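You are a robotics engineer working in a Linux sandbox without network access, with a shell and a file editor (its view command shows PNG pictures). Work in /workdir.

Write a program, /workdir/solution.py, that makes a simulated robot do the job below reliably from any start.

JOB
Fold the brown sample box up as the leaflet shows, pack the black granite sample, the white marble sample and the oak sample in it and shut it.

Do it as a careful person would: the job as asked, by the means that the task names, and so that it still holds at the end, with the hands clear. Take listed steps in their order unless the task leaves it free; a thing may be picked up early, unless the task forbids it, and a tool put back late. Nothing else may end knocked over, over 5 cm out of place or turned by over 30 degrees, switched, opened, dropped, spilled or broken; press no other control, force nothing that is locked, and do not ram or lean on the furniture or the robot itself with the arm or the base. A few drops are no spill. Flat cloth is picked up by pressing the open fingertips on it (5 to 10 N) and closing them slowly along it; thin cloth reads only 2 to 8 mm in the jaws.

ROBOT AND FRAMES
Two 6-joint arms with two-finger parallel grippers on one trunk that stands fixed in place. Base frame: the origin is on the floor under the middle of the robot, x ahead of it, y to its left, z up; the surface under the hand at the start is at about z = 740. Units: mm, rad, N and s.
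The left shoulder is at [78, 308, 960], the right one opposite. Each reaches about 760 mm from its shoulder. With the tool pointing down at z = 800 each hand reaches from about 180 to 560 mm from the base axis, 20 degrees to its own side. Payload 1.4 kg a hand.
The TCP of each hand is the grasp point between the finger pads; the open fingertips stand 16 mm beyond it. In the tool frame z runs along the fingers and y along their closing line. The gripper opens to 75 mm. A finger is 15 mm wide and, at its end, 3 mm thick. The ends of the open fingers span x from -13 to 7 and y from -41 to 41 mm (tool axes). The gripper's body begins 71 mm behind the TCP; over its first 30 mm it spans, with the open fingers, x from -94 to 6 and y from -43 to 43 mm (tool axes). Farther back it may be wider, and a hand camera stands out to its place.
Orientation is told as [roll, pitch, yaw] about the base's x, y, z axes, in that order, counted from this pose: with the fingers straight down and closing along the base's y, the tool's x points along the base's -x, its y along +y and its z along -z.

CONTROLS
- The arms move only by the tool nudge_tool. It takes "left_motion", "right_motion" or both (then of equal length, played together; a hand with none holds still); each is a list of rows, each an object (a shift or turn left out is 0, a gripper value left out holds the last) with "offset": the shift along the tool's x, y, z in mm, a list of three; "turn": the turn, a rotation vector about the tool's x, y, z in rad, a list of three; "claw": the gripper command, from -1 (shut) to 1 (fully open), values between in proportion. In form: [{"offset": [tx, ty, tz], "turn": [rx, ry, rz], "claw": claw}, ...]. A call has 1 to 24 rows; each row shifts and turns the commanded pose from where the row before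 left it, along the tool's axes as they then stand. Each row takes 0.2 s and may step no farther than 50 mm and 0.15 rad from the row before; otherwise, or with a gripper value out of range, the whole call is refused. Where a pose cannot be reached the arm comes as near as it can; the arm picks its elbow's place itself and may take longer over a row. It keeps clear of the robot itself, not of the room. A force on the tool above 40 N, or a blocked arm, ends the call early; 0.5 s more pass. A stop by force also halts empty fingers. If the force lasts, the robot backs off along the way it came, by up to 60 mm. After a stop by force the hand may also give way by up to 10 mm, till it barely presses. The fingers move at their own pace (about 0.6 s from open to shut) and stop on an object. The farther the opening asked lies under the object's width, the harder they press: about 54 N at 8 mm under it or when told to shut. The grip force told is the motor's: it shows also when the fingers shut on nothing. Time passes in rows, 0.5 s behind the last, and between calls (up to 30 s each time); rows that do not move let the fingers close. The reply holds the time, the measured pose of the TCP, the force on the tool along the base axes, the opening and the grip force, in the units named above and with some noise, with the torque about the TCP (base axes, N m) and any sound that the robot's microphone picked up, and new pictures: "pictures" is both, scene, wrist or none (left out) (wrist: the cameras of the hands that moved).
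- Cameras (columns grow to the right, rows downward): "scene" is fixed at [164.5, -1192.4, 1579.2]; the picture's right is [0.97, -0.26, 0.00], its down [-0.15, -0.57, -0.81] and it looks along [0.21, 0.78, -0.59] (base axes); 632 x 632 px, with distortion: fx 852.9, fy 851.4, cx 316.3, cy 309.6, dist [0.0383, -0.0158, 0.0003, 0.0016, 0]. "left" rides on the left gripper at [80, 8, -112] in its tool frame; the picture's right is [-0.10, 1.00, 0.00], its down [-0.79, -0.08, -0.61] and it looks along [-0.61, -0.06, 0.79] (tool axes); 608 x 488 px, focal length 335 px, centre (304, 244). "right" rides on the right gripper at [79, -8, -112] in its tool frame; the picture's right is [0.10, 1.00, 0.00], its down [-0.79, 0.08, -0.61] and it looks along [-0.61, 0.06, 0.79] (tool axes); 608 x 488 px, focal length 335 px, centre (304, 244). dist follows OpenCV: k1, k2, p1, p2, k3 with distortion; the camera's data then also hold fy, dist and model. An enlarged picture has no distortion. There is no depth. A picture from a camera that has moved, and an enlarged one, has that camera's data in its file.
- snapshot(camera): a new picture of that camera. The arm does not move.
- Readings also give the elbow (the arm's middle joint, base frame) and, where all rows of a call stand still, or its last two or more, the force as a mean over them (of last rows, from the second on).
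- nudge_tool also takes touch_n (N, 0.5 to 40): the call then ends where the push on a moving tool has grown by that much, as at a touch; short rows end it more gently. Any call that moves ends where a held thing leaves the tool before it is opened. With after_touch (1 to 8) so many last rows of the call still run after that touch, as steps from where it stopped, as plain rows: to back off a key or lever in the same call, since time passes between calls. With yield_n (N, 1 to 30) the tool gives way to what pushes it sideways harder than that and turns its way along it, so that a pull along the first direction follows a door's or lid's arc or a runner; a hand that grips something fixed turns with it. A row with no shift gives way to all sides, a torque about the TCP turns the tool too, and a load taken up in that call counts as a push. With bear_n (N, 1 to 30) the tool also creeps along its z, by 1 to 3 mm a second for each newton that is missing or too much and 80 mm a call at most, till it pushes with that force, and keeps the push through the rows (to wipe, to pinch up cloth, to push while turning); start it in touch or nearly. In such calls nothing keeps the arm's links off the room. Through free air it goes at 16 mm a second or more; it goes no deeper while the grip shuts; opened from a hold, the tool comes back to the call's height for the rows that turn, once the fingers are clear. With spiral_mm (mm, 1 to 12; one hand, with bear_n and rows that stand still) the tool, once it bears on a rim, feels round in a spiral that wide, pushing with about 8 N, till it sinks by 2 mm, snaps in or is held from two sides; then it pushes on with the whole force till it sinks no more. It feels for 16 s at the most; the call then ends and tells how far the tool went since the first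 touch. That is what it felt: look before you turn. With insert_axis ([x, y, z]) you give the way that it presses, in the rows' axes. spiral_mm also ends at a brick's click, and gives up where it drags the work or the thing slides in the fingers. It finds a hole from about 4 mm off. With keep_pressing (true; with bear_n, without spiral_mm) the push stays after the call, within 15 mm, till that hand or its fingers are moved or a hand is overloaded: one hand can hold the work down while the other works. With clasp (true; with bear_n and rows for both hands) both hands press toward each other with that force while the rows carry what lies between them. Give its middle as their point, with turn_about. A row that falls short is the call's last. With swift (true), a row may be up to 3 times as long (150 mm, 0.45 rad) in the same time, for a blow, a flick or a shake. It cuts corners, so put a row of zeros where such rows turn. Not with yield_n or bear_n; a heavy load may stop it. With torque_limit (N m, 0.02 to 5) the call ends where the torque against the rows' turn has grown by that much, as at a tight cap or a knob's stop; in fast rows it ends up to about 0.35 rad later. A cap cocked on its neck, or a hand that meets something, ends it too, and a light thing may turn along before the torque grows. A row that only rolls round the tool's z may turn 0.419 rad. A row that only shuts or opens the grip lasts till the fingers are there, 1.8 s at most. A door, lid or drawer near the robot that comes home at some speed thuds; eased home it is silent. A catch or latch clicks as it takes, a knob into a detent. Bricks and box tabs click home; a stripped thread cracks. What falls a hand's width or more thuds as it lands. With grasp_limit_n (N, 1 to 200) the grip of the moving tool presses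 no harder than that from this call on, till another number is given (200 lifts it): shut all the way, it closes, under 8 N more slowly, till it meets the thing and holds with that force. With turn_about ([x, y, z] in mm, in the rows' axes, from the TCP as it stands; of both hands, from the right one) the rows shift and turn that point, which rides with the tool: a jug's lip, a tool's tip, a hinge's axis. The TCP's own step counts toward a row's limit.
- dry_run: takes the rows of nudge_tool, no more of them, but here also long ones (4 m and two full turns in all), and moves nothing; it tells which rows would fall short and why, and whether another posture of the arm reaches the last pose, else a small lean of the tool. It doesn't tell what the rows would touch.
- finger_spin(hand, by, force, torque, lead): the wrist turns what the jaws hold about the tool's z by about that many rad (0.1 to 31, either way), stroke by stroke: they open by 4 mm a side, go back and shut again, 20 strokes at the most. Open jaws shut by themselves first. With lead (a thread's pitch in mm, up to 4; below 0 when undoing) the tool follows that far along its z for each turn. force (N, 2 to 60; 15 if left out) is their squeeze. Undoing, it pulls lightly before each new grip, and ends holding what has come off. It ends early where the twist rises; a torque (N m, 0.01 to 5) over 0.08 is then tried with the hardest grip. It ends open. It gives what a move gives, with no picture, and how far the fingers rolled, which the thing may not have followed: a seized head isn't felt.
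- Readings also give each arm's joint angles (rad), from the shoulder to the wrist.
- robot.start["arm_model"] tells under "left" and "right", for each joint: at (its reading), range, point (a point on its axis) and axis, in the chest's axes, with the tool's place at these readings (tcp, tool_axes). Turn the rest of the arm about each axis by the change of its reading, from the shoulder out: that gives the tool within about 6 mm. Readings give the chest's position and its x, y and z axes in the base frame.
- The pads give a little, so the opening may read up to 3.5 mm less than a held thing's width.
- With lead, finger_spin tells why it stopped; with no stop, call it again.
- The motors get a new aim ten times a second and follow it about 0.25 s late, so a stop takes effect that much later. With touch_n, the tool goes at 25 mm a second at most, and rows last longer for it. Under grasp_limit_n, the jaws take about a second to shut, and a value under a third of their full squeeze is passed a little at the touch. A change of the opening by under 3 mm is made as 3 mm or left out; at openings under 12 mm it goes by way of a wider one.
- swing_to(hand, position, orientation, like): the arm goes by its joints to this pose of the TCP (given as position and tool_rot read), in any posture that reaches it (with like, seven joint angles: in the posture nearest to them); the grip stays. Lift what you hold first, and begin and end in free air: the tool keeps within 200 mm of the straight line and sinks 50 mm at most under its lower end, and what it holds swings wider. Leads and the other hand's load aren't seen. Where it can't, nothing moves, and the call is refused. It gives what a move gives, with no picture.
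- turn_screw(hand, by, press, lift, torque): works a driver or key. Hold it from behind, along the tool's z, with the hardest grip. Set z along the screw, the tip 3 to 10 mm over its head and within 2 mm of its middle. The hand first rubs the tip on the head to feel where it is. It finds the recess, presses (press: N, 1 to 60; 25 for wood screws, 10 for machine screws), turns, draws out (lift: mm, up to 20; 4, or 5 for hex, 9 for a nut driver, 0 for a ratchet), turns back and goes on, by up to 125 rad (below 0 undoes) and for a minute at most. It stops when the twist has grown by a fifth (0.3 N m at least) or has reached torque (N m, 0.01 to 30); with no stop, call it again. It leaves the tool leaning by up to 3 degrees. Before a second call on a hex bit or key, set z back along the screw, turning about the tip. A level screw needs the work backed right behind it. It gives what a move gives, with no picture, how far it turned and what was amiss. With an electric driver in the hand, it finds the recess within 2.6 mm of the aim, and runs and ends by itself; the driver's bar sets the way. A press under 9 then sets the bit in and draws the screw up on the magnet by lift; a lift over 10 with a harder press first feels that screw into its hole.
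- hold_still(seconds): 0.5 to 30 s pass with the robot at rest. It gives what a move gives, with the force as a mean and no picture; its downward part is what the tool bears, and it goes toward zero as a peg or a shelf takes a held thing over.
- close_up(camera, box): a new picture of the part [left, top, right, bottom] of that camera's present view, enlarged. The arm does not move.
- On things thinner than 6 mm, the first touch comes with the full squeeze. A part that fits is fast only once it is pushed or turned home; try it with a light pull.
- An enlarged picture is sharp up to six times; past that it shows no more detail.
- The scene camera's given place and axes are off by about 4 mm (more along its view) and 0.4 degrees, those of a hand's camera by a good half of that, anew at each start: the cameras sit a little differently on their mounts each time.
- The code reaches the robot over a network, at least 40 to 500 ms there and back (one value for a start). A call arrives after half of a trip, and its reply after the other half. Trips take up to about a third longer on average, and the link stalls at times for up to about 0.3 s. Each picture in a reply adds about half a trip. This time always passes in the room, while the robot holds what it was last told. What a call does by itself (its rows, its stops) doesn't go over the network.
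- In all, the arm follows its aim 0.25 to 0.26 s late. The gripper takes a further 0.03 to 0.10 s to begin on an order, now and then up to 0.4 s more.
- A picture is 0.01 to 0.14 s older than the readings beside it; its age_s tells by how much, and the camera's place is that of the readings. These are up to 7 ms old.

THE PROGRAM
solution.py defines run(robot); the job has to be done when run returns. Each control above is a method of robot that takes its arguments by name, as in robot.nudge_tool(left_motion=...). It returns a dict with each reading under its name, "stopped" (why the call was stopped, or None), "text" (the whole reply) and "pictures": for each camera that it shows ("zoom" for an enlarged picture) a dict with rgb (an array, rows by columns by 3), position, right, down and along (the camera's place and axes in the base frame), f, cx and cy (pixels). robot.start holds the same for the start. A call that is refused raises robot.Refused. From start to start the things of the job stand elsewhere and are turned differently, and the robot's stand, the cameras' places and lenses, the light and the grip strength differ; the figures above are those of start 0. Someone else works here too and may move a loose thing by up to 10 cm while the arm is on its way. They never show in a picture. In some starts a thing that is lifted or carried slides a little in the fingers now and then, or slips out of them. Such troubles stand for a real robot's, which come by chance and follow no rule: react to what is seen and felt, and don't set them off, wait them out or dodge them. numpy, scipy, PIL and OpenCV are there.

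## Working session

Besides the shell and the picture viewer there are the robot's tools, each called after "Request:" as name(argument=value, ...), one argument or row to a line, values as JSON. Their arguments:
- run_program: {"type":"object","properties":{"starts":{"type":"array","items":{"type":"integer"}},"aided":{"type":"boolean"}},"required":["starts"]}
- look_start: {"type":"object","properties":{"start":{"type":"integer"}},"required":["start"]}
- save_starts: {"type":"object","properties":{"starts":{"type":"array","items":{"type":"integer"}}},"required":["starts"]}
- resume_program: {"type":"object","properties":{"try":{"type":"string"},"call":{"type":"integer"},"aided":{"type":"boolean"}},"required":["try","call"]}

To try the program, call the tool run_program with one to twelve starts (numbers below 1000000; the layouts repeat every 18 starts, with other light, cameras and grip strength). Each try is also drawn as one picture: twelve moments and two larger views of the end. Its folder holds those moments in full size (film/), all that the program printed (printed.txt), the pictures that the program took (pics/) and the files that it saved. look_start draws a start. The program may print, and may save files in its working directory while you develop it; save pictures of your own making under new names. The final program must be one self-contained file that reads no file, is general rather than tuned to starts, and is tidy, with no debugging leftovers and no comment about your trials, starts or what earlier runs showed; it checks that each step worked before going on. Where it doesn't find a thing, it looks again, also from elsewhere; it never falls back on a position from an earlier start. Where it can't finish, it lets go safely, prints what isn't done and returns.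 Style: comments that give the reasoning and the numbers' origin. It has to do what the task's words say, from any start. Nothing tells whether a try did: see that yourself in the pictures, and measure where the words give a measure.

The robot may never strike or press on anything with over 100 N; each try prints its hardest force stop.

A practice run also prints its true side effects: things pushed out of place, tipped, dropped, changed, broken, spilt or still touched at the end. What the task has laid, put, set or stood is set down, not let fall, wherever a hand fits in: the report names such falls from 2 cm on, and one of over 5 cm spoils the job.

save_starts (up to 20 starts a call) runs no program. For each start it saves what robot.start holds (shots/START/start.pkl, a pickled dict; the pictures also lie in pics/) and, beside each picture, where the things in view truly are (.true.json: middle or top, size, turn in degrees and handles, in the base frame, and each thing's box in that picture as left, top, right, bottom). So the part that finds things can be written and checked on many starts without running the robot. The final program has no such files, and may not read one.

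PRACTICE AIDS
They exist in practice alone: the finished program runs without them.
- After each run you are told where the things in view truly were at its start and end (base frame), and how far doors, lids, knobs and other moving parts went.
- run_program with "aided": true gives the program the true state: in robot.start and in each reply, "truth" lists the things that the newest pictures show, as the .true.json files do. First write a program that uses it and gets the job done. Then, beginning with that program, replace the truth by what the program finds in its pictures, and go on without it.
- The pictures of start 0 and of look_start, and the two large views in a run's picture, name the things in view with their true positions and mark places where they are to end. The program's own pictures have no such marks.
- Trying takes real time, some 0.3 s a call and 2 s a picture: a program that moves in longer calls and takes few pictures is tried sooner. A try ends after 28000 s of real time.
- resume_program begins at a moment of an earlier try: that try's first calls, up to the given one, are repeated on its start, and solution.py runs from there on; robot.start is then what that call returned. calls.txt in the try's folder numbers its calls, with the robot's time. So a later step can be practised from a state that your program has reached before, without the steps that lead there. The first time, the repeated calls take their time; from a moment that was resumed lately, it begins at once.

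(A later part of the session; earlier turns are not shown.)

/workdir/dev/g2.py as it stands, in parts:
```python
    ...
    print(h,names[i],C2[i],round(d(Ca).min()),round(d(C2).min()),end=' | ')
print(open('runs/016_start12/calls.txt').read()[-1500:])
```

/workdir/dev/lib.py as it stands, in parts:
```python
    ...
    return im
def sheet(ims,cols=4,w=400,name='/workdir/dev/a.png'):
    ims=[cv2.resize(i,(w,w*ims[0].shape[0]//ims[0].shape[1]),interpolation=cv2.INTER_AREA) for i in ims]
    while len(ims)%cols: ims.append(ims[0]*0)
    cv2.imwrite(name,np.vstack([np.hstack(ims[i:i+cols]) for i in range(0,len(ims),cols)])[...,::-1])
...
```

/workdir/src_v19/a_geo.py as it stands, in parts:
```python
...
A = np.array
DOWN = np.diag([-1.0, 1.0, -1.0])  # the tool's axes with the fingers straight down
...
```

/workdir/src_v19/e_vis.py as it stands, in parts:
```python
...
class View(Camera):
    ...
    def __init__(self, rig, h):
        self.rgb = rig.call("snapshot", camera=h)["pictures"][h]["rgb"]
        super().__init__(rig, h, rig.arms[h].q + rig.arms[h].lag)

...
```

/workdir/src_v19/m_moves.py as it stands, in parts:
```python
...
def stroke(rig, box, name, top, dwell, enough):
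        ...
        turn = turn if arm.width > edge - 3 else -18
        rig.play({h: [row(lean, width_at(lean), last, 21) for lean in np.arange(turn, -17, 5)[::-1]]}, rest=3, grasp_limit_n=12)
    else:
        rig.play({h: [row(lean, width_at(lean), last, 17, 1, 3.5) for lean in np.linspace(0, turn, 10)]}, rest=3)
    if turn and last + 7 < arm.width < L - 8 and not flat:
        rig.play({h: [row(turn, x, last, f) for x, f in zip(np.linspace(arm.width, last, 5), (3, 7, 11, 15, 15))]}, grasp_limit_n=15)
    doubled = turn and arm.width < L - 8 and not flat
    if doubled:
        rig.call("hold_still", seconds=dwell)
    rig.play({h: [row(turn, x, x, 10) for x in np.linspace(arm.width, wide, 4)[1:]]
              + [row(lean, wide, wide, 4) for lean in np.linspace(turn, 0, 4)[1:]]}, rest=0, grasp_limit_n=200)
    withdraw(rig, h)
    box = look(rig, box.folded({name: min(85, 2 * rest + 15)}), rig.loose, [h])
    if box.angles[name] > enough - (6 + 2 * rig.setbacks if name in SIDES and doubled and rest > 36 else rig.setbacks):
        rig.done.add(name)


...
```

View /workdir/runs/081_start131/film.png

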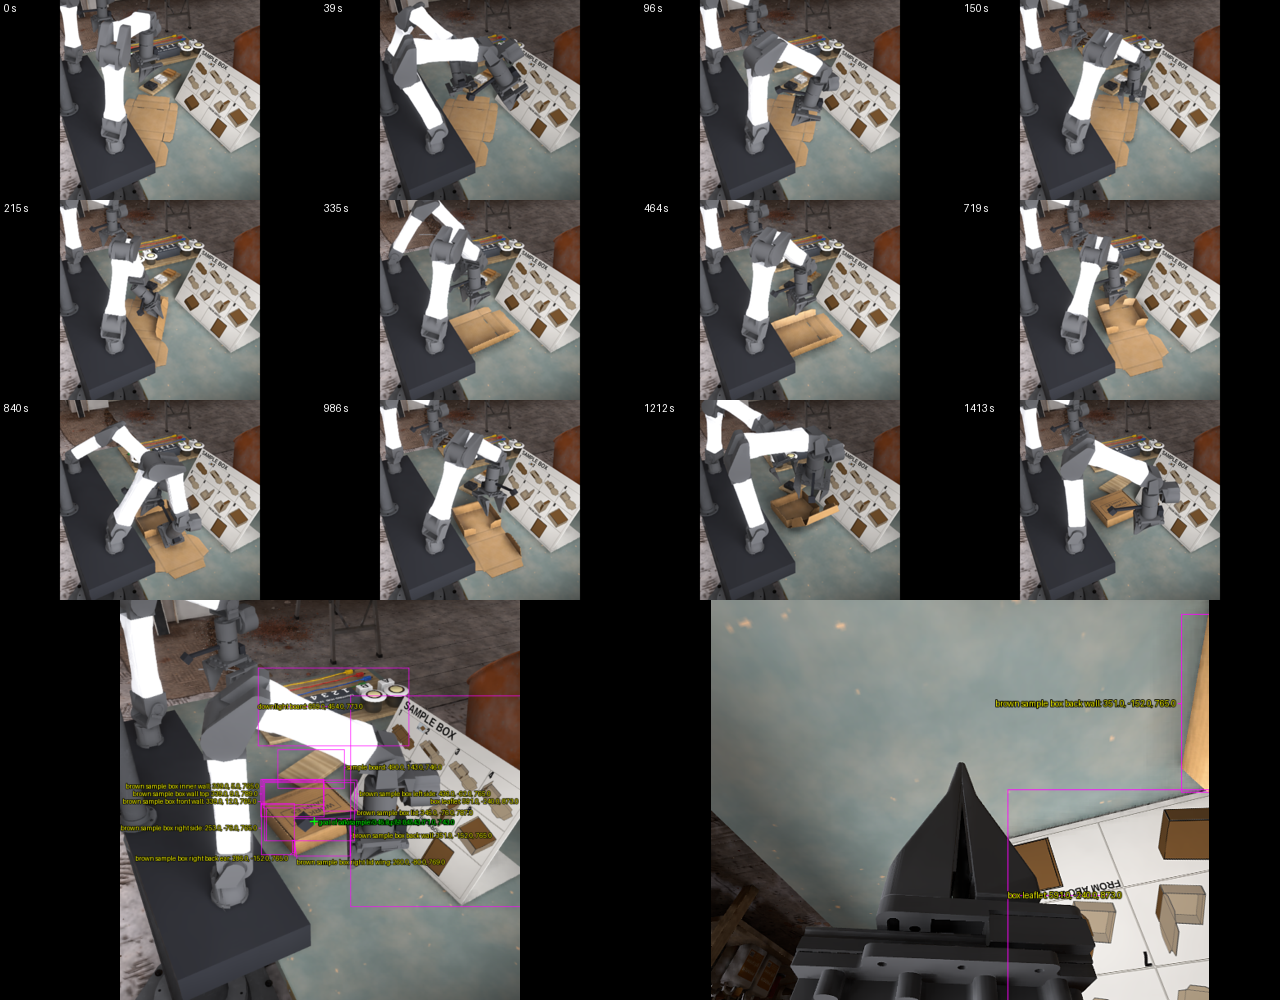

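```bash
cd /workdir; cat > dev/ends.py <<'EOF'
"""dev/ends.py 'glob': for each try, the picture after the last sample was set down (a.png) and the last picture (b.png)."""
import sys,glob,json,re,cv2,numpy as np
def sheet(ims,name,cols=4,w=456):
    ims=[cv2.resize(i,(w,w*488//608),interpolation=cv2.INTER_AREA) for i in ims]
    while len(ims)%cols: ims.append(ims[0]*0)
    cv2.imwrite(name,np.vstack([np.hstack(ims[i:i+cols]) for i in range(0,len(ims),cols)]))
a,b=[],[]
for d in sorted(glob.glob('/workdir/runs/'+sys.argv[1])):
    pics=sorted(glob.glob(d+'/pics/*.png'),key=lambda f:int(f.split('/')[-1].split('_')[0]))
    calls=[l.split()[3] for l in open(d+'/calls.txt') if l[0].isdigit()]
    last=len(calls)-1-calls[::-1].index('hold_still')
    after=calls[last:].count('snapshot')
    for out,f in ((a,pics[-after-2]),(b,pics[-1])):
        im=cv2.imread(f); cv2.putText(im,d.split('start')[1],(10,40),0,1.2,(0,255,255),3); out.append(im)
sheet(a,'/workdir/dev/a.png'); sheet(b,'/workdir/dev/b.png')
EOF
python3 dev/ends.py '081_*'
```

```text
(no output)
```

View /workdir/dev/a.png

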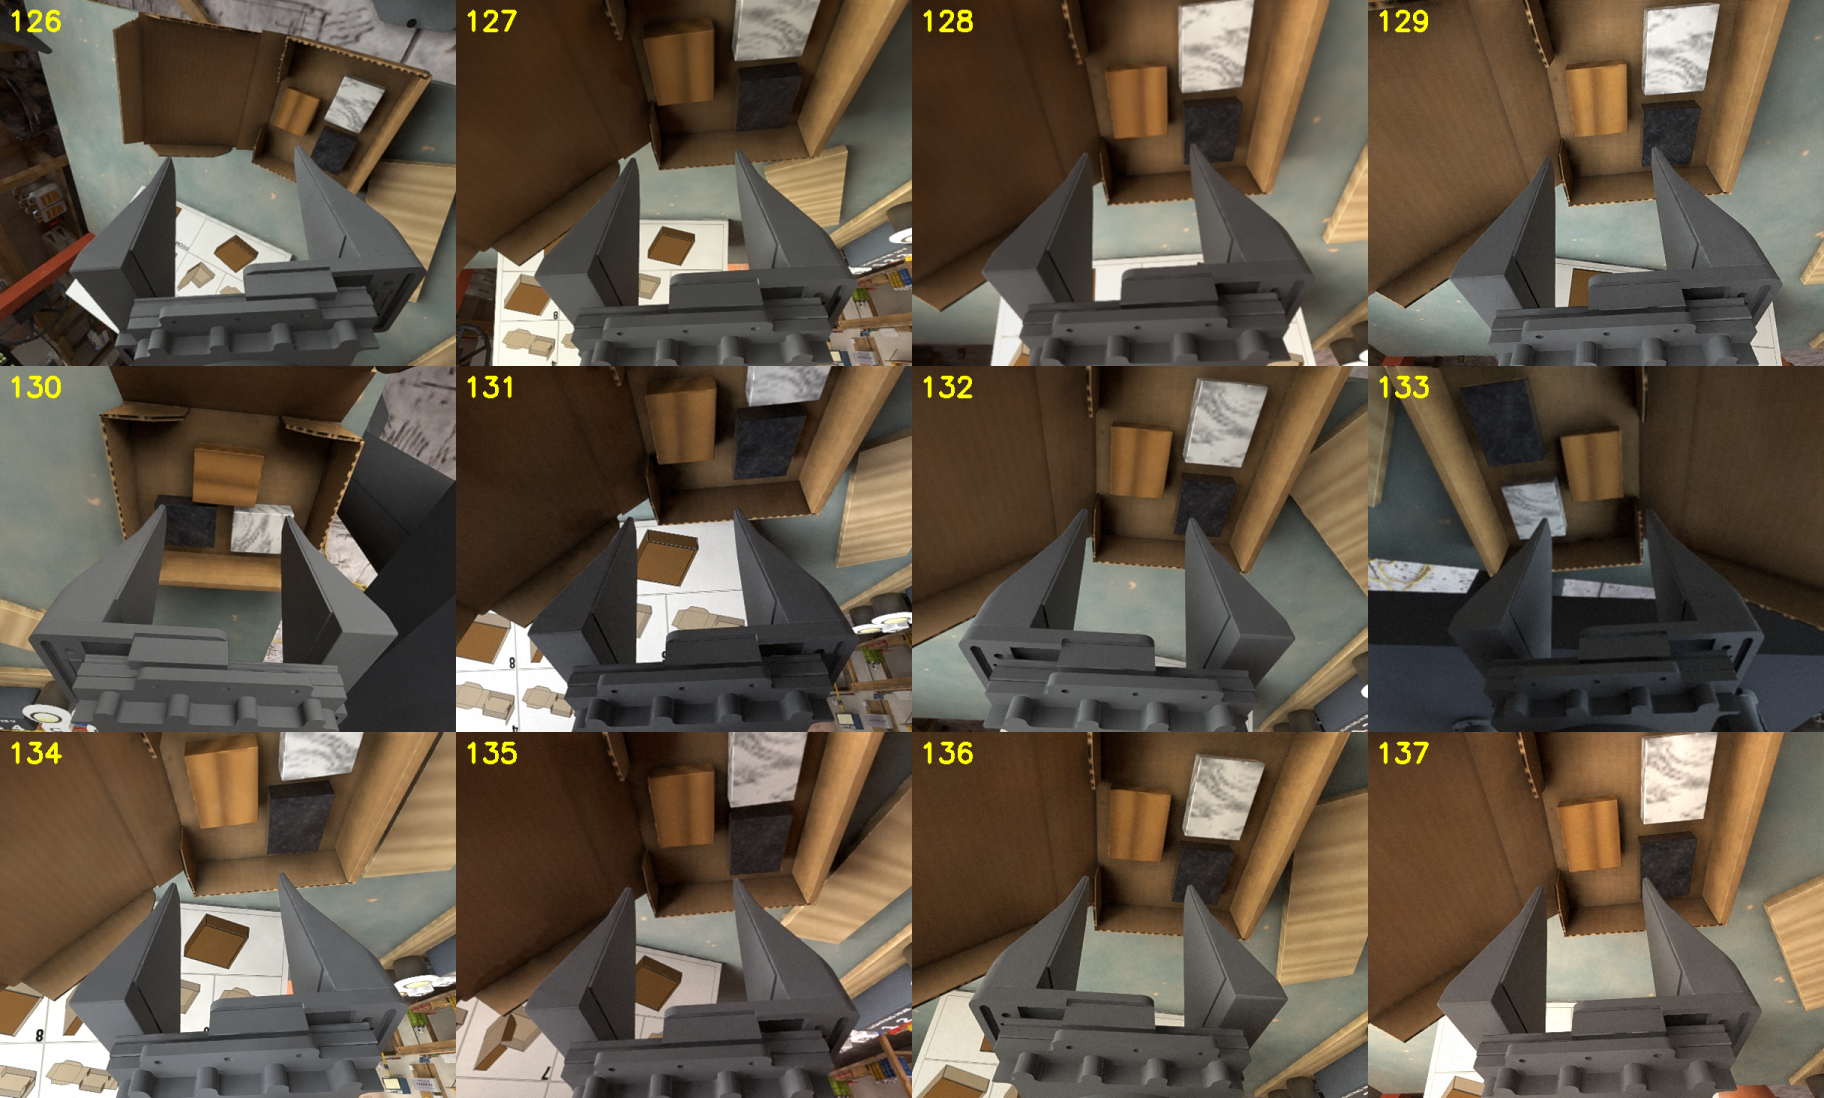

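View /workdir/dev/b.png

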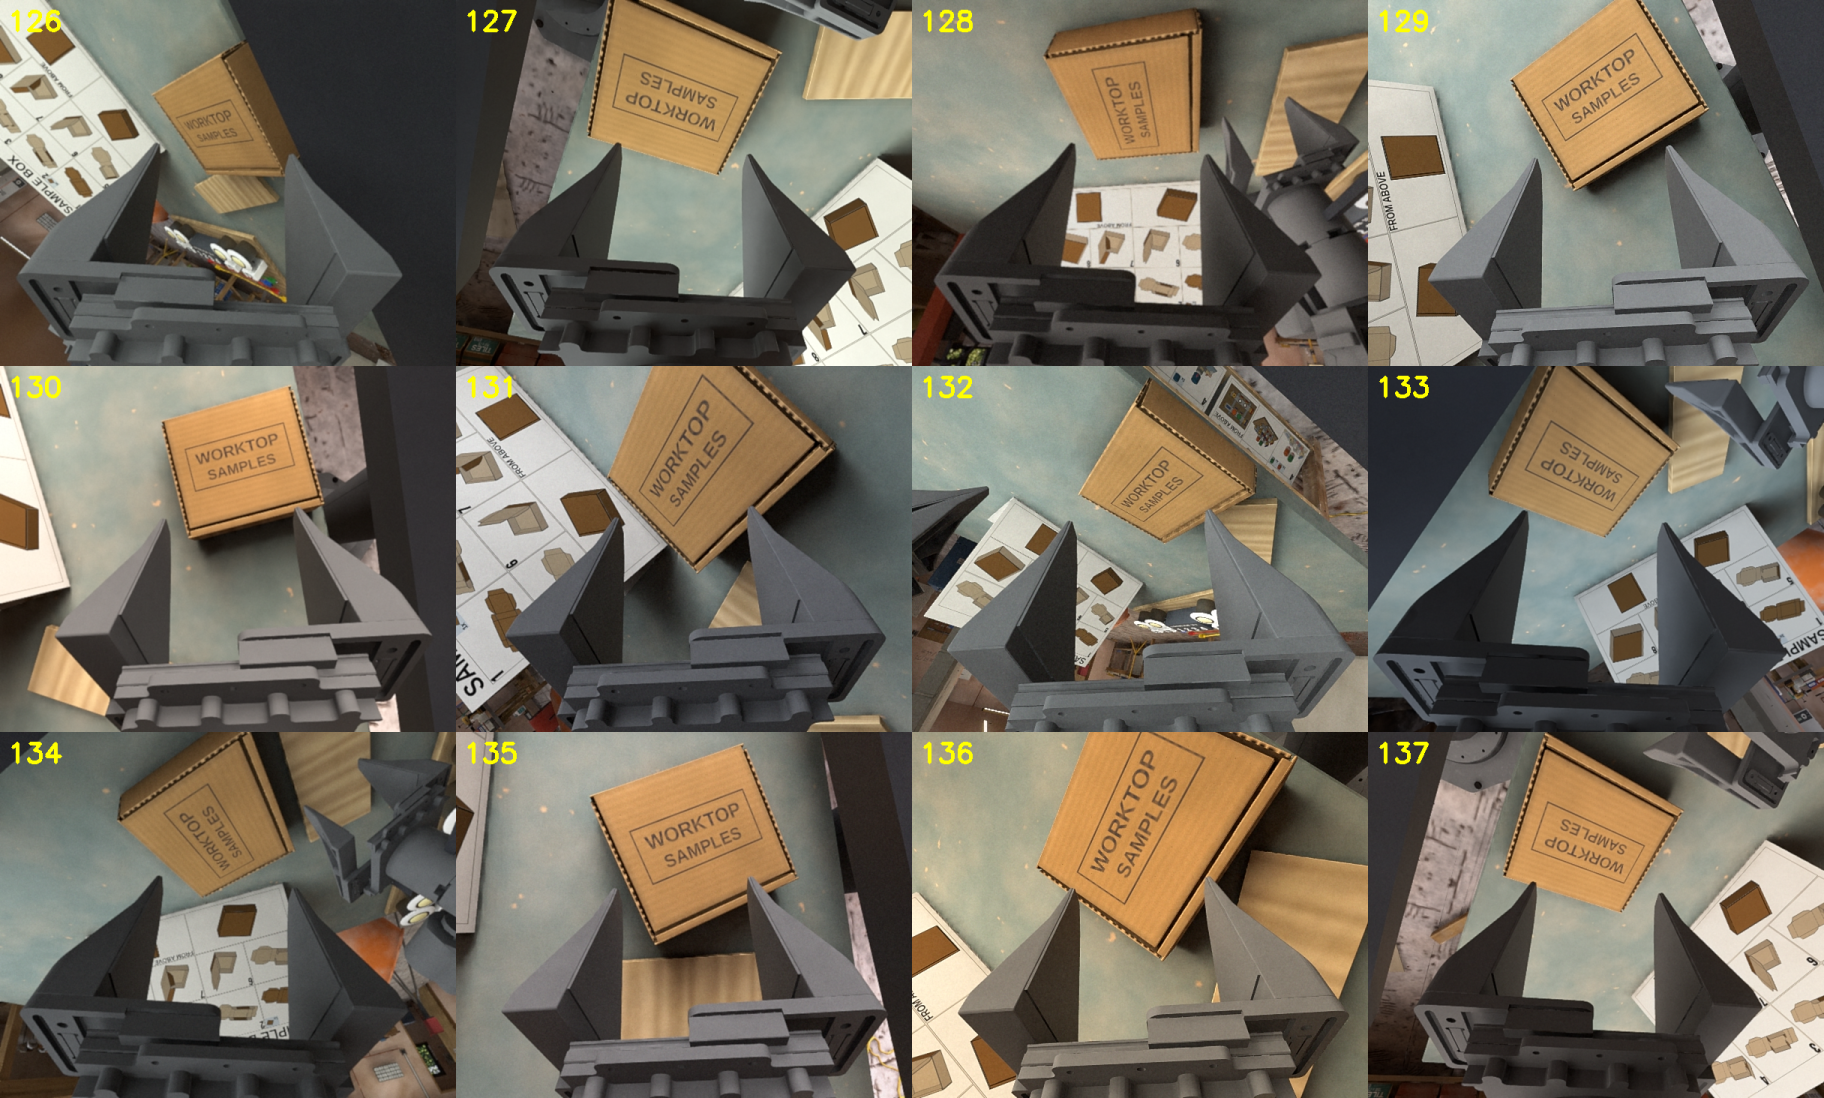

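Request:
run_program(
  starts=[138,139,140,141,142,143],
)

```text
start 138: the program ran to its end; ended at 1053 s after 585 calls; force stops 0; side effects: none; picture: runs/082_start138/film.png
truly, at the start (base frame, mm): brown sample box middle [350.0, -50.0, 741.0], turned 139.0 degrees; black granite sample middle [443.0, 251.0, 762.0], turned -131.0 degrees; brown sample box inside top [349.0, -51.0, 743.0], turned 139.0 degrees; white marble sample middle [504.0, 193.0, 762.0], turned -138.0 degrees; oak sample middle [566.0, 134.0, 762.0], turned -132.0 degrees; brown sample box right back ear middle [195.0, -54.0, 741.0], turned to 0.0 degrees (shut 90.0, open 0.0); brown sample box right side middle [263.0, 26.0, 741.0], turned to 0.0 degrees (shut 90.0, open 0.0); brown sample box back wall middle [282.0, -129.0, 741.0], turned to -0.0 degrees (shut 90.0, open 0.0); brown sample box right lid wing middle [135.0, -139.0, 741.0], turned to 0.0 degrees (shut 90.0, open 0.0); brown sample box lid middle [216.0, -205.0, 741.0], turned to -0.0 degrees (shut 90.0, open 0.0); brown sample box front wall middle [419.0, 30.0, 741.0], turned to -0.0 degrees (shut 90.0, open 0.0); brown sample box right front ear middle [334.0, 107.0, 741.0], turned to -0.0 degrees (shut 90.0, open 0.0); brown sample box left back ear middle [369.0, -204.0, 741.0], turned to 0.0 degrees (shut 90.0, open 0.0); brown sample box left side middle [438.0, -125.0, 741.0], turned to 0.0 degrees (shut 90.0, open 0.0); brown sample box wall top middle [437.0, 50.0, 741.0], turned to -0.0 degrees (shut 90.0, open 0.0); brown sample box inner wall middle [454.0, 70.0, 741.0], turned to 0.0 degrees (shut 90.0, open 0.0)
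truly, at the end (base frame, mm): brown sample box middle [343.0, 1.0, 741.0], turned -173.0 degrees; brown sample box inside top [343.0, -1.0, 743.0], turned -173.0 degrees; brown sample box wall top middle [333.0, 79.0, 789.0], turned to 88.8 degrees (shut 90.0, open 0.0); brown sample box front wall middle [332.0, 82.0, 765.0], turned to 89.4 degrees (shut 90.0, open 0.0); sample board middle [504.0, 193.0, 746.0], turned -134.0 degrees; brown sample box back wall middle [353.0, -81.0, 765.0], turned to 87.3 degrees (shut 90.0, open 0.0); brown sample box inner wall middle [333.0, 75.0, 766.0], turned to 90.3 degrees (shut 90.0, open 0.0); brown sample box lid flap middle [334.0, 71.0, 769.0], turned to 86.8 degrees (shut 90.0, open 0.0); blue plug middle [563.0, 558.0, 758.0], turned 168.0 degrees; brown sample box right lid wing middle [256.0, -14.0, 770.0], turned to 87.6 degrees (shut 90.0, open 0.0); brown sample box right side middle [252.0, -11.0, 765.0], turned to 89.2 degrees (shut 90.0, open 0.0); brown sample box lid middle [344.0, -6.0, 788.0], turned to 92.8 degrees (shut 90.0, open 0.0); box leaflet middle [626.0, -190.0, 873.0], turned -96.0 degrees; brown sample box left side middle [434.0, 13.0, 765.0], turned to 90.0 degrees (shut 90.0, open 0.0); brown sample box left lid wing middle [430.0, 8.0, 770.0], turned to 88.7 degrees (shut 90.0, open 0.0)
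truly, parts that move: brown sample box right back ear turns from 90 (shut) to 0 (open) degrees: 0 at the start, -10.6 to 161.7 on the way, 89.4 at the end; brown sample box right side turns from 90 (shut) to 0 (open) degrees: 0 at the start, 0 to 139.6 on the way, 89.2 at the end; brown sample box back wall turns from 90 (shut) to 0 (open) degrees: -0 at the start, -1.1 to 90.5 on the way, 87.3 at the end; brown sample box right lid wing turns from 90 (shut) to 0 (open) degrees: 0 at the start, 0 to 145.5 on the way, 87.6 at the end; brown sample box lid turns from 90 (shut) to 0 (open) degrees: -0 at the start, -0.3 to 92.8 on the way, 92.8 at the end; brown sample box front wall turns from 90 (shut) to 0 (open) degrees: -0 at the start, -0.1 to 90.8 on the way, 89.4 at the end; brown sample box right front ear turns from 90 (shut) to 0 (open) degrees: -0 at the start, -10.6 to 158.8 on the way, 89.6 at the end; brown sample box left back ear turns from 90 (shut) to 0 (open) degrees: 0 at the start, -12.4 to 158.6 on the way, 89.4 at the end
The box is folded, packed and shut.

start 139: the program ran to its end; ended at 1288 s after 678 calls; force stops 0; side effects: none; picture: runs/082_start139/film.png
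truly, at the start (base frame, mm): brown sample box middle [374.0, -187.0, 741.0], turned -164.0 degrees; black granite sample middle [281.0, 143.0, 762.0], turned -47.0 degrees; brown sample box inside top [374.0, -188.0, 743.0], turned -164.0 degrees; white marble sample middle [346.0, 197.0, 762.0], turned -54.0 degrees; oak sample middle [411.0, 251.0, 762.0], turned -48.0 degrees; brown sample box front wall middle [345.0, -85.0, 741.0], turned to -0.0 degrees (shut 90.0, open 0.0); brown sample box right side middle [263.0, -218.0, 741.0], turned to 0.0 degrees (shut 90.0, open 0.0); brown sample box wall top middle [337.0, -60.0, 741.0], turned to -0.0 degrees (shut 90.0, open 0.0); brown sample box back wall middle [402.0, -288.0, 741.0], turned to -0.0 degrees (shut 90.0, open 0.0); brown sample box right front ear middle [233.0, -115.0, 741.0], turned to -0.0 degrees (shut 90.0, open 0.0); brown sample box left side middle [484.0, -155.0, 741.0], turned to 0.0 degrees (shut 90.0, open 0.0); brown sample box inner wall middle [330.0, -34.0, 741.0], turned to 0.0 degrees (shut 90.0, open 0.0); brown sample box right back ear middle [292.0, -319.0, 741.0], turned to 0.0 degrees (shut 90.0, open 0.0); brown sample box left front ear middle [455.0, -52.0, 741.0], turned to -0.0 degrees (shut 90.0, open 0.0); sample board middle [346.0, 197.0, 746.0], turned -50.0 degrees; brown sample box left back ear middle [513.0, -256.0, 741.0], turned to 0.0 degrees (shut 90.0, open 0.0)
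truly, at the end (base frame, mm): sample board middle [346.0, 197.0, 746.0], turned -50.0 degrees; green plug middle [499.0, 531.0, 758.0], turned 180.0 degrees; brown sample box back wall middle [362.0, -100.0, 765.0], turned to 87.4 degrees (shut 90.0, open 0.0); brown sample box wall top middle [337.0, 60.0, 789.0], turned to 90.2 degrees (shut 90.0, open 0.0); blue plug middle [541.0, 566.0, 758.0], turned 172.0 degrees; brown sample box front wall middle [336.0, 63.0, 765.0], turned to 89.4 degrees (shut 90.0, open 0.0); brown sample box inner wall middle [337.0, 56.0, 765.0], turned to 88.9 degrees (shut 90.0, open 0.0); brown sample box lid flap middle [338.0, 51.0, 765.0], turned to 85.6 degrees (shut 90.0, open 0.0); brown sample box right lid wing middle [264.0, -36.0, 768.0], turned to 88.8 degrees (shut 90.0, open 0.0); brown sample box right side middle [259.0, -32.0, 765.0], turned to 89.5 degrees (shut 90.0, open 0.0); brown sample box lid middle [350.0, -25.0, 786.0], turned to 94.1 degrees (shut 90.0, open 0.0); brown sample box left side middle [440.0, -4.0, 765.0], turned to 89.4 degrees (shut 90.0, open 0.0); downlight board middle [709.0, 486.0, 773.0], turned 177.0 degrees
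truly, parts that move: brown sample box front wall turns from 90 (shut) to 0 (open) degrees: -0 at the start, -0.1 to 90.8 on the way, 89.4 at the end; brown sample box right side turns from 90 (shut) to 0 (open) degrees: 0 at the start, 0 to 134.4 on the way, 89.5 at the end; brown sample box wall top turns from 90 (shut) to 0 (open) degrees: -0 at the start, -0 to 90.9 on the way, 90.2 at the end; brown sample box back wall turns from 90 (shut) to 0 (open) degrees: -0 at the start, -0.7 to 90.5 on the way, 87.4 at the end; brown sample box right front ear turns from 90 (shut) to 0 (open) degrees: -0 at the start, -0.2 to 164.9 on the way, 89.6 at the end; brown sample box left side turns from 90 (shut) to 0 (open) degrees: 0 at the start, 0 to 137.8 on the way, 89.4 at the end; brown sample box inner wall turns from 90 (shut) to 0 (open) degrees: 0 at the start, -0.8 to 111.7 on the way, 88.9 at the end; brown sample box right back ear turns from 90 (shut) to 0 (open) degrees: 0 at the start, -0.2 to 162.9 on the way, 89.5 at the end
near front ear: the move was cut short
near front ear: the move was cut short
near front ear: the move was cut short
near front ear: the move was cut short
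near front ear: the move was cut short
near front ear: the move was cut short
near front ear: the move was cut short
near wing: the move was cut short
The box is folded, packed and shut.

start 140: the program ran to its end; ended at 1155 s after 650 calls; force stops 0; side effects: none; picture: runs/082_start140/film.png
truly, at the start (base frame, mm): brown sample box middle [505.0, -66.0, 741.0], turned 168.0 degrees; black granite sample middle [432.0, 176.0, 762.0], turned -80.0 degrees; brown sample box inside top [505.0, -68.0, 743.0], turned 168.0 degrees; white marble sample middle [516.0, 187.0, 762.0], turned -87.0 degrees; oak sample middle [601.0, 198.0, 762.0], turned -81.0 degrees; brown sample box right side middle [392.0, -42.0, 741.0], turned to 0.0 degrees (shut 90.0, open 0.0); brown sample box right back ear middle [371.0, -145.0, 741.0], turned to 0.0 degrees (shut 90.0, open 0.0); brown sample box right front ear middle [415.0, 63.0, 741.0], turned to -0.0 degrees (shut 90.0, open 0.0); sample board middle [516.0, 187.0, 746.0], turned -83.0 degrees; brown sample box right lid wing middle [359.0, -248.0, 741.0], turned to 0.0 degrees (shut 90.0, open 0.0); brown sample box inner wall middle [538.0, 89.0, 741.0], turned to 0.0 degrees (shut 90.0, open 0.0); brown sample box wall top middle [532.0, 63.0, 741.0], turned to -0.0 degrees (shut 90.0, open 0.0); brown sample box back wall middle [483.0, -169.0, 741.0], turned to -0.0 degrees (shut 90.0, open 0.0); brown sample box front wall middle [527.0, 37.0, 741.0], turned to -0.0 degrees (shut 90.0, open 0.0); brown sample box lid middle [463.0, -267.0, 741.0], turned to 0.0 degrees (shut 90.0, open 0.0); brown sample box lid flap middle [443.0, -360.0, 741.0], turned to 0.0 degrees (shut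 90.0, open 0.0)
truly, at the end (base frame, mm): brown sample box wall top middle [373.0, 105.0, 789.0], turned to 88.7 degrees (shut 90.0, open 0.0); brown sample box front wall middle [372.0, 109.0, 765.0], turned to 89.4 degrees (shut 90.0, open 0.0); brown sample box inner wall middle [373.0, 102.0, 766.0], turned to 90.4 degrees (shut 90.0, open 0.0); brown sample box lid flap middle [373.0, 97.0, 768.0], turned to 86.4 degrees (shut 90.0, open 0.0); sample board middle [516.0, 187.0, 746.0], turned -83.0 degrees; green plug middle [553.0, 554.0, 758.0], turned -173.0 degrees; brown sample box back wall middle [387.0, -55.0, 765.0], turned to 87.3 degrees (shut 90.0, open 0.0); brown sample box right side middle [288.0, 19.0, 765.0], turned to 89.3 degrees (shut 90.0, open 0.0); brown sample box right lid wing middle [295.0, 15.0, 770.0], turned to 93.2 degrees (shut 90.0, open 0.0); brown sample box lid middle [380.0, 20.0, 788.0], turned to 93.2 degrees (shut 90.0, open 0.0); blue plug middle [590.0, 594.0, 758.0], turned 179.0 degrees; brown sample box left side middle [471.0, 36.0, 765.0], turned to 89.3 degrees (shut 90.0, open 0.0)
truly, parts that move: brown sample box right side turns from 90 (shut) to 0 (open) degrees: 0 at the start, 0 to 138.4 on the way, 89.3 at the end; brown sample box right back ear turns from 90 (shut) to 0 (open) degrees: 0 at the start, -8.2 to 164.1 on the way, 89.4 at the end; brown sample box right front ear turns from 90 (shut) to 0 (open) degrees: -0 at the start, -8.3 to 158.6 on the way, 89.6 at the end; brown sample box right lid wing turns from 90 (shut) to 0 (open) degrees: 0 at the start, 0 to 159.5 on the way, 93.2 at the end; brown sample box inner wall turns from 90 (shut) to 0 (open) degrees: 0 at the start, -0.2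 to 123.2 on the way, 90.4 at the end; brown sample box wall top turns from 90 (shut) to 0 (open) degrees: -0 at the start, -0 to 89.6 on the way, 88.7 at the end; brown sample box back wall turns from 90 (shut) to 0 (open) degrees: -0 at the start, -1.3 to 90.6 on the way, 87.3 at the end; brown sample box front wall turns from 90 (shut) to 0 (open) degrees: -0 at the start, -0.1 to 90.9 on the way, 89.4 at the end
The box is folded, packed and shut.

start 141: the program ran to its end; ended at 1424 s after 672 calls; force stops 0; side effects: none; picture: runs/082_start141/film.png
truly, at the start (base frame, mm): brown sample box middle [371.0, -75.0, 741.0], turned 152.0 degrees; black granite sample middle [351.0, 228.0, 762.0], turned -115.0 degrees; brown sample box inside top [370.0, -76.0, 743.0], turned 152.0 degrees; white marble sample middle [426.0, 188.0, 762.0], turned -122.0 degrees; oak sample middle [501.0, 148.0, 762.0], turned -116.0 degrees; brown sample box right side middle [270.0, -20.0, 741.0], turned to 0.0 degrees (shut 90.0, open 0.0); brown sample box right back ear middle [220.0, -112.0, 741.0], turned to 0.0 degrees (shut 90.0, open 0.0); sample board middle [426.0, 188.0, 746.0], turned -118.0 degrees; brown sample box right front ear middle [321.0, 75.0, 741.0], turned to -0.0 degrees (shut 90.0, open 0.0); brown sample box back wall middle [321.0, -167.0, 741.0], turned to -0.0 degrees (shut 90.0, open 0.0); brown sample box front wall middle [421.0, 18.0, 741.0], turned to -0.0 degrees (shut 90.0, open 0.0); brown sample box wall top middle [434.0, 42.0, 741.0], turned to -0.0 degrees (shut 90.0, open 0.0); brown sample box right lid wing middle [180.0, -208.0, 741.0], turned to 0.0 degrees (shut 90.0, open 0.0); brown sample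 box inner wall middle [446.0, 65.0, 741.0], turned to 0.0 degrees (shut 90.0, open 0.0); brown sample box lid middle [273.0, -255.0, 741.0], turned to -0.0 degrees (shut 90.0, open 0.0); brown sample box left side middle [472.0, -129.0, 741.0], turned to 0.0 degrees (shut 90.0, open 0.0)
truly, at the end (base frame, mm): sample board middle [425.0, 188.0, 746.0], turned -118.0 degrees; brown sample box right back ear middle [264.0, -114.0, 765.0], turned to 89.5 degrees (shut 90.0, open 0.0); brown sample box back wall middle [329.0, -111.0, 765.0], turned to 87.4 degrees (shut 90.0, open 0.0); brown sample box wall top middle [312.0, 49.0, 789.0], turned to 88.2 degrees (shut 90.0, open 0.0); brown sample box front wall middle [311.0, 52.0, 765.0], turned to 89.4 degrees (shut 90.0, open 0.0); brown sample box right lid wing middle [234.0, -43.0, 768.0], turned to 88.0 degrees (shut 90.0, open 0.0); brown sample box lid middle [321.0, -36.0, 787.0], turned to 94.1 degrees (shut 90.0, open 0.0); brown sample box right side middle [229.0, -39.0, 765.0], turned to 89.4 degrees (shut 90.0, open 0.0); brown sample box lid flap middle [313.0, 41.0, 765.0], turned to 85.6 degrees (shut 90.0, open 0.0); green plug middle [589.0, 525.0, 758.0], turned 176.0 degrees; brown sample box left side middle [411.0, -19.0, 765.0], turned to 89.4 degrees (shut 90.0, open 0.0); blue plug middle [634.0, 557.0, 758.0], turned 168.0 degrees
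truly, parts that move: brown sample box right side turns from 90 (shut) to 0 (open) degrees: 0 at the start, 0 to 138.3 on the way, 89.4 at the end; brown sample box right back ear turns from 90 (shut) to 0 (open) degrees: 0 at the start, -8 to 162.5 on the way, 89.5 at the end; brown sample box right front ear turns from 90 (shut) to 0 (open) degrees: -0 at the start, -8 to 157.2 on the way, 89.6 at the end; brown sample box back wall turns from 90 (shut) to 0 (open) degrees: -0 at the start, -0.9 to 90.6 on the way, 87.4 at the end; brown sample box front wall turns from 90 (shut) to 0 (open) degrees: -0 at the start, -0.1 to 90.8 on the way, 89.4 at the end; brown sample box wall top turns from 90 (shut) to 0 (open) degrees: -0 at the start, -0.1 to 88.6 on the way, 88.2 at the end; brown sample box right lid wing turns from 90 (shut) to 0 (open) degrees: 0 at the start, 0 to 149 on the way, 88 at the end; brown sample box inner wall turns from 90 (shut) to 0 (open) degrees: 0 at the start, -1.1 to 119.1 on the way, 91 at the end
The box is folded, packed and shut.

start 142: the program ran to its end; ended at 1164 s after 626 calls; force stops 1, the hardest at 40 N; side effects: none; picture: runs/082_start142/film.png
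truly, at the start (base frame, mm): brown sample box middle [401.0, -44.0, 741.0], turned -164.0 degrees; black granite sample middle [381.0, 309.0, 762.0], turned -100.0 degrees; brown sample box inside top [402.0, -46.0, 743.0], turned -164.0 degrees; white marble sample middle [464.0, 290.0, 762.0], turned -107.0 degrees; oak sample middle [547.0, 271.0, 762.0], turned -101.0 degrees; brown sample box right front ear middle [261.0, 27.0, 741.0], turned to -0.0 degrees (shut 90.0, open 0.0); brown sample box right side middle [291.0, -76.0, 741.0], turned to 0.0 degrees (shut 90.0, open 0.0); brown sample box front wall middle [373.0, 57.0, 741.0], turned to -0.0 degrees (shut 90.0, open 0.0); brown sample box wall top middle [365.0, 83.0, 741.0], turned to -0.0 degrees (shut 90.0, open 0.0); brown sample box inner wall middle [358.0, 108.0, 741.0], turned to 0.0 degrees (shut 90.0, open 0.0); brown sample box right back ear middle [320.0, -177.0, 741.0], turned to 0.0 degrees (shut 90.0, open 0.0); brown sample box back wall middle [430.0, -146.0, 741.0], turned to -0.0 degrees (shut 90.0, open 0.0); sample board middle [464.0, 290.0, 746.0], turned -103.0 degrees; brown sample box left front ear middle [483.0, 90.0, 741.0], turned to -0.0 degrees (shut 90.0, open 0.0); brown sample box left side middle [512.0, -13.0, 741.0], turned to 0.0 degrees (shut 90.0, open 0.0); brown sample box right lid wing middle [357.0, -274.0, 741.0], turned to 0.0 degrees (shut 90.0, open 0.0)
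truly, at the end (base frame, mm): brown sample box middle [336.0, -22.0, 741.0], turned -173.0 degrees; brown sample box inside top [336.0, -23.0, 743.0], turned -173.0 degrees; sample board middle [464.0, 290.0, 746.0], turned -103.0 degrees; brown sample box back wall middle [347.0, -104.0, 765.0], turned to 87.4 degrees (shut 90.0, open 0.0); brown sample box wall top middle [326.0, 56.0, 789.0], turned to 83.8 degrees (shut 90.0, open 0.0); brown sample box front wall middle [325.0, 59.0, 765.0], turned to 89.4 degrees (shut 90.0, open 0.0); brown sample box inner wall middle [326.0, 52.0, 766.0], turned to 95.2 degrees (shut 90.0, open 0.0); brown sample box lid flap middle [327.0, 48.0, 768.0], turned to 86.5 degrees (shut 90.0, open 0.0); brown sample box right lid wing middle [250.0, -37.0, 770.0], turned to 89.0 degrees (shut 90.0, open 0.0); brown sample box right side middle [245.0, -34.0, 765.0], turned to 89.3 degrees (shut 90.0, open 0.0); brown sample box lid middle [337.0, -29.0, 788.0], turned to 93.1 degrees (shut 90.0, open 0.0); blue plug middle [529.0, 668.0, 758.0], turned 175.0 degrees; brown sample box left lid wing middle [421.0, -15.0, 770.0], turned to 96.7 degrees (shut 90.0, open 0.0); brown sample box left side middle [427.0, -10.0, 765.0], turned to 89.3 degrees (shut 90.0, open 0.0)
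truly, parts that move: brown sample box right front ear turns from 90 (shut) to 0 (open) degrees: -0 at the start, -8.4 to 163.4 on the way, 89.6 at the end; brown sample box right side turns from 90 (shut) to 0 (open) degrees: 0 at the start, 0 to 138.5 on the way, 89.3 at the end; brown sample box front wall turns from 90 (shut) to 0 (open) degrees: -0 at the start, -0.1 to 90.8 on the way, 89.4 at the end; brown sample box wall top turns from 90 (shut) to 0 (open) degrees: -0 at the start, -0.1 to 84 on the way, 83.8 at the end; brown sample box inner wall turns from 90 (shut) to 0 (open) degrees: 0 at the start, -0.6 to 122.2 on the way, 95.2 at the end; brown sample box right back ear turns from 90 (shut) to 0 (open) degrees: 0 at the start, -8.3 to 156.8 on the way, 89.5 at the end; brown sample box back wall turns from 90 (shut) to 0 (open) degrees: -0 at the start, -0.8 to 90.5 on the way, 87.4 at the end; brown sample box left front ear turns from 90 (shut) to 0 (open) degrees: -0 at the start, -2.2 to 157.3 on the way, 89.6 at the end
far side: the move was cut short
The box is folded, packed and shut.

start 143: the program ran to its end; ended at 1350 s after 756 calls; force stops 0; side effects: none; picture: runs/082_start143/film.png
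truly, at the start (base frame, mm): brown sample box middle [481.0, -121.0, 741.0], turned -172.0 degrees; black granite sample middle [634.0, 201.0, 762.0], turned 70.0 degrees; brown sample box inside top [482.0, -123.0, 743.0], turned -172.0 degrees; white marble sample middle [555.0, 234.0, 762.0], turned 63.0 degrees; oak sample middle [477.0, 267.0, 762.0], turned 69.0 degrees; sample board middle [555.0, 234.0, 746.0], turned 67.0 degrees; brown sample box right front ear middle [352.0, -31.0, 741.0], turned to -0.0 degrees (shut 90.0, open 0.0); brown sample box right side middle [367.0, -138.0, 741.0], turned to 0.0 degrees (shut 90.0, open 0.0); brown sample box inner wall middle [459.0, 36.0, 741.0], turned to 0.0 degrees (shut 90.0, open 0.0); brown sample box right back ear middle [382.0, -241.0, 741.0], turned to 0.0 degrees (shut 90.0, open 0.0); brown sample box wall top middle [463.0, 10.0, 741.0], turned to -0.0 degrees (shut 90.0, open 0.0); brown sample box front wall middle [466.0, -17.0, 741.0], turned to -0.0 degrees (shut 90.0, open 0.0); brown sample box back wall middle [496.0, -225.0, 741.0], turned to -0.0 degrees (shut 90.0, open 0.0); brown sample box left front ear middle [580.0, 1.0, 741.0], turned to -0.0 degrees (shut 90.0, open 0.0); brown sample box right lid wing middle [407.0, -342.0, 741.0], turned to 0.0 degrees (shut 90.0, open 0.0); brown sample box left side middle [595.0, -105.0, 741.0], turned to 0.0 degrees (shut 90.0, open 0.0)
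truly, at the end (base frame, mm): brown sample box middle [391.0, 52.0, 741.0], turned -180.0 degrees; brown sample box inside top [391.0, 51.0, 743.0], turned -180.0 degrees; brown sample box right front ear middle [328.0, 131.0, 765.0], turned to 89.6 degrees (shut 90.0, open 0.0); brown sample box wall top middle [391.0, 131.0, 789.0], turned to 90.5 degrees (shut 90.0, open 0.0); brown sample box front wall middle [391.0, 134.0, 765.0], turned to 89.4 degrees (shut 90.0, open 0.0); brown sample box inner wall middle [391.0, 127.0, 765.0], turned to 88.7 degrees (shut 90.0, open 0.0); brown sample box lid flap middle [391.0, 123.0, 766.0], turned to 86.0 degrees (shut 90.0, open 0.0); brown sample box right side middle [299.0, 52.0, 765.0], turned to 89.4 degrees (shut 90.0, open 0.0); sample board middle [555.0, 234.0, 746.0], turned 67.0 degrees; brown sample box right lid wing middle [303.0, 48.0, 769.0], turned to 87.7 degrees (shut 90.0, open 0.0); brown sample box lid middle [391.0, 45.0, 787.0], turned to 93.7 degrees (shut 90.0, open 0.0); green plug middle [569.0, 579.0, 758.0], turned -175.0 degrees; brown sample box back wall middle [391.0, -30.0, 765.0], turned to 87.4 degrees (shut 90.0, open 0.0); brown sample box left side middle [483.0, 53.0, 765.0], turned to 89.4 degrees (shut 90.0, open 0.0); blue plug middle [608.0, 617.0, 758.0], turned 177.0 degrees
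truly, parts that move: brown sample box right front ear turns from 90 (shut) to 0 (open) degrees: -0 at the start, -3.9 to 163.3 on the way, 89.6 at the end; brown sample box right side turns from 90 (shut) to 0 (open) degrees: 0 at the start, 0 to 136.3 on the way, 89.4 at the end; brown sample box inner wall turns from 90 (shut) to 0 (open) degrees: 0 at the start, -1 to 108.8 on the way, 88.7 at the end; brown sample box right back ear turns from 90 (shut) to 0 (open) degrees: 0 at the start, -3.8 to 161.6 on the way, 89.4 at the end; brown sample box wall top turns from 90 (shut) to 0 (open) degrees: -0 at the start, -0 to 97.9 on the way, 90.5 at the end; brown sample box front wall turns from 90 (shut) to 0 (open) degrees: -0 at the start, -0.1 to 91.7 on the way, 89.4 at the end; brown sample box back wall turns from 90 (shut) to 0 (open) degrees: -0 at the start, -0.8 to 90.5 on the way, 87.4 at the end; brown sample box left front ear turns from 90 (shut) to 0 (open) degrees: -0 at the start, -1.1 to 158 on the way, 89.6 at the end
The box is folded, packed and shut.
```

```bash
cd /workdir; ls runs/00[1-4]*/pics | grep -i zoom | head; ls dev/*.png | head -40; find . -iname "*leaf*" | head
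```

```text
dev/a.png
dev/b.png
dev/rect.png
dev/scenes0.png
dev/scenes1.png
dev/scenes2.pngls: cannot access 'runs/00[1-4]*/pics': No such file or directory
```

```bash
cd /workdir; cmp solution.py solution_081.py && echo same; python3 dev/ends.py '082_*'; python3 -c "
import cv2,numpy as np
a,b=cv2.imread('dev/a.png'),cv2.imread('dev/b.png'); h=a.shape[0]//2
row=lambda i:np.hstack([i[:h],i[h:,:912]])
cv2.imwrite('dev/a.png',cv2.resize(np.vstack([row(a),row(b)]),None,fx=0.68,fy=0.68,interpolation=cv2.INTER_AREA))"; grep -n swing_to runs/082_start139/calls.txt | tr '\n' ';' | cut -c1-900; echo; n=$(grep -n swing_to runs/082_start139/calls.txt | sed -n 5p | cut -d: -f1); sed -n "$((n-16)),$((n+16))p" runs/082_start139/calls.txt | tr '\n' ';'
```

```text
same
1:1 0.9 s swing_to;14:14 14.2 s swing_to;104:104 187.5 s swing_to;247:247 474.2 s swing_to;260:260 500.9 s swing_to;261:261 501.9 s swing_to;265:265 507.2 s swing_to;267:267 509.1 s swing_to;269:269 510.9 s swing_to;271:271 512.8 s swing_to;273:273 514.7 s swing_to;275:275 516.5 s swing_to;281:281 523.8 s swing_to;404:404 760.8 s swing_to;419:419 789.0 s swing_to;459:459 860.4 s swing_to;572:572 1083.9 s swing_to;

244 470.1 s snapshot;245 471.2 s dry_run;246 473.3 s nudge_tool;247 474.2 s swing_to;248 475.3 s nudge_tool;249 475.7 s dry_run;250 479.6 s nudge_tool;251 483.3 s nudge_tool;252 483.5 s snapshot;253 485.6 s nudge_tool;254 487.5 s nudge_tool;255 488.8 s nudge_tool;256 492.8 s nudge_tool;257 496.7 s nudge_tool;258 498.4 s nudge_tool;259 499.9 s nudge_tool;260 500.9 s swing_to;261 501.9 s swing_to;262 503.2 s nudge_tool;263 504.7 s nudge_tool;264 506.2 s nudge_tool;265 507.2 s swing_to;266 508.1 s nudge_tool;267 509.1 s swing_to;268 510.0 s nudge_tool;269 510.9 s swing_to;270 511.9 s nudge_tool;271 512.8 s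 swing_to;272 513.7 s nudge_tool;273 514.7 s swing_to;274 515.6 s nudge_tool;275 516.5 s swing_to;276 517.9 s nudge_tool;
```

View /workdir/dev/a.png

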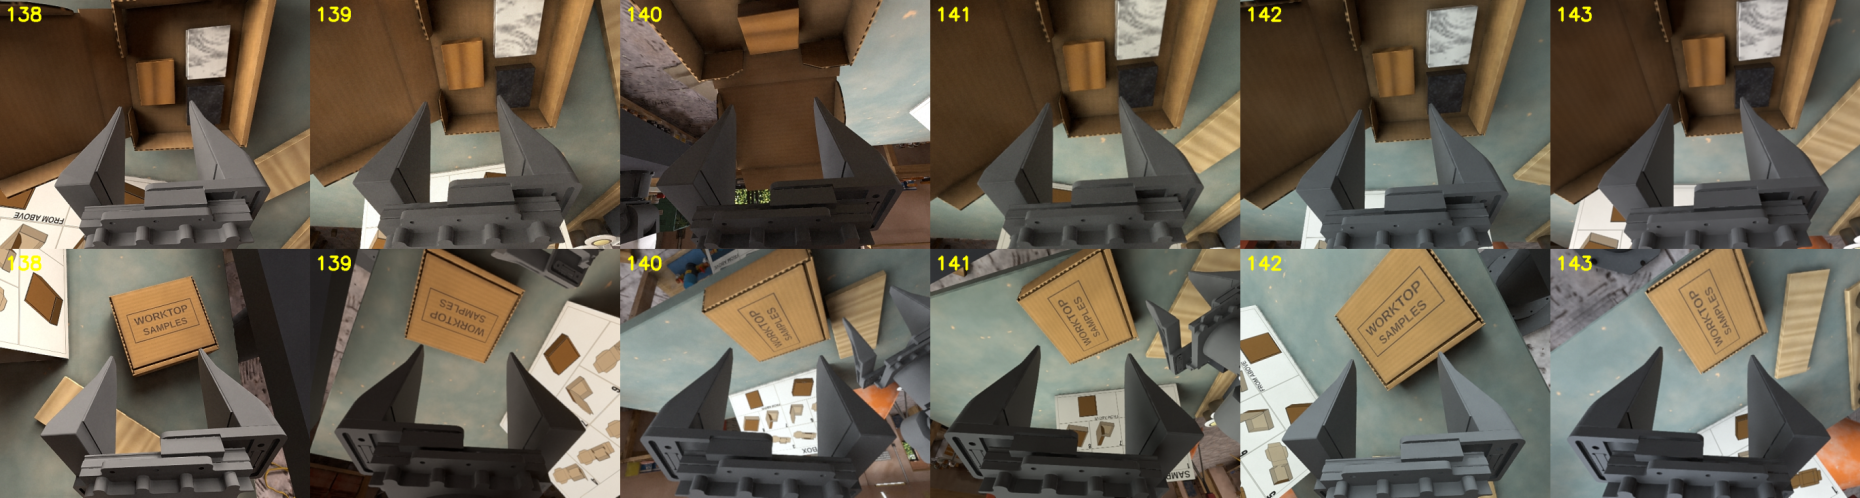

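```bash
cd /workdir
python3 - <<'EOF'
import glob,cv2,numpy as np
d='/workdir/runs/082_start140'
pics=sorted(glob.glob(d+'/pics/*.png'),key=lambda f:int(f.split('/')[-1].split('_')[0]))
calls=[l.split()[3] for l in open(d+'/calls.txt') if l[0].isdigit()]
after=calls[len(calls)-1-calls[::-1].index('hold_still'):].count('snapshot')
cv2.imwrite('dev/a.png',np.hstack([cv2.resize(cv2.imread(pics[-after-k]),(365,293)) for k in (5,1)]))
EOF
cat > dev/e_139.py <<'EOF'


def run(robot):
    short = lambda r: " | ".join(l for l in r["text"].split("\n") if not l.startswith(("t:", "left_", "right_", "chest", "left joints", "right joints")))[:420]
    s = robot.start
    print(short(s), s["left_position"], s["left_tool_rot"], s["left_grip_width"], s["right_position"])
    R = Rotation.from_euler("xyz", s["left_tool_rot"]).as_matrix() @ DOWN
    for d in ((0, 0, 0), (0, 0, 40), (15, 0, 40), (0, 15, 40), (15, 0, 0)):
        print(d, short(robot.dry_run(left_motion=[{"offset": (A(d) @ R).tolist()}]))[:200])
EOF
cat src/a_geo.py dev/e_139.py > solution.py
```

```text
(no output)
```

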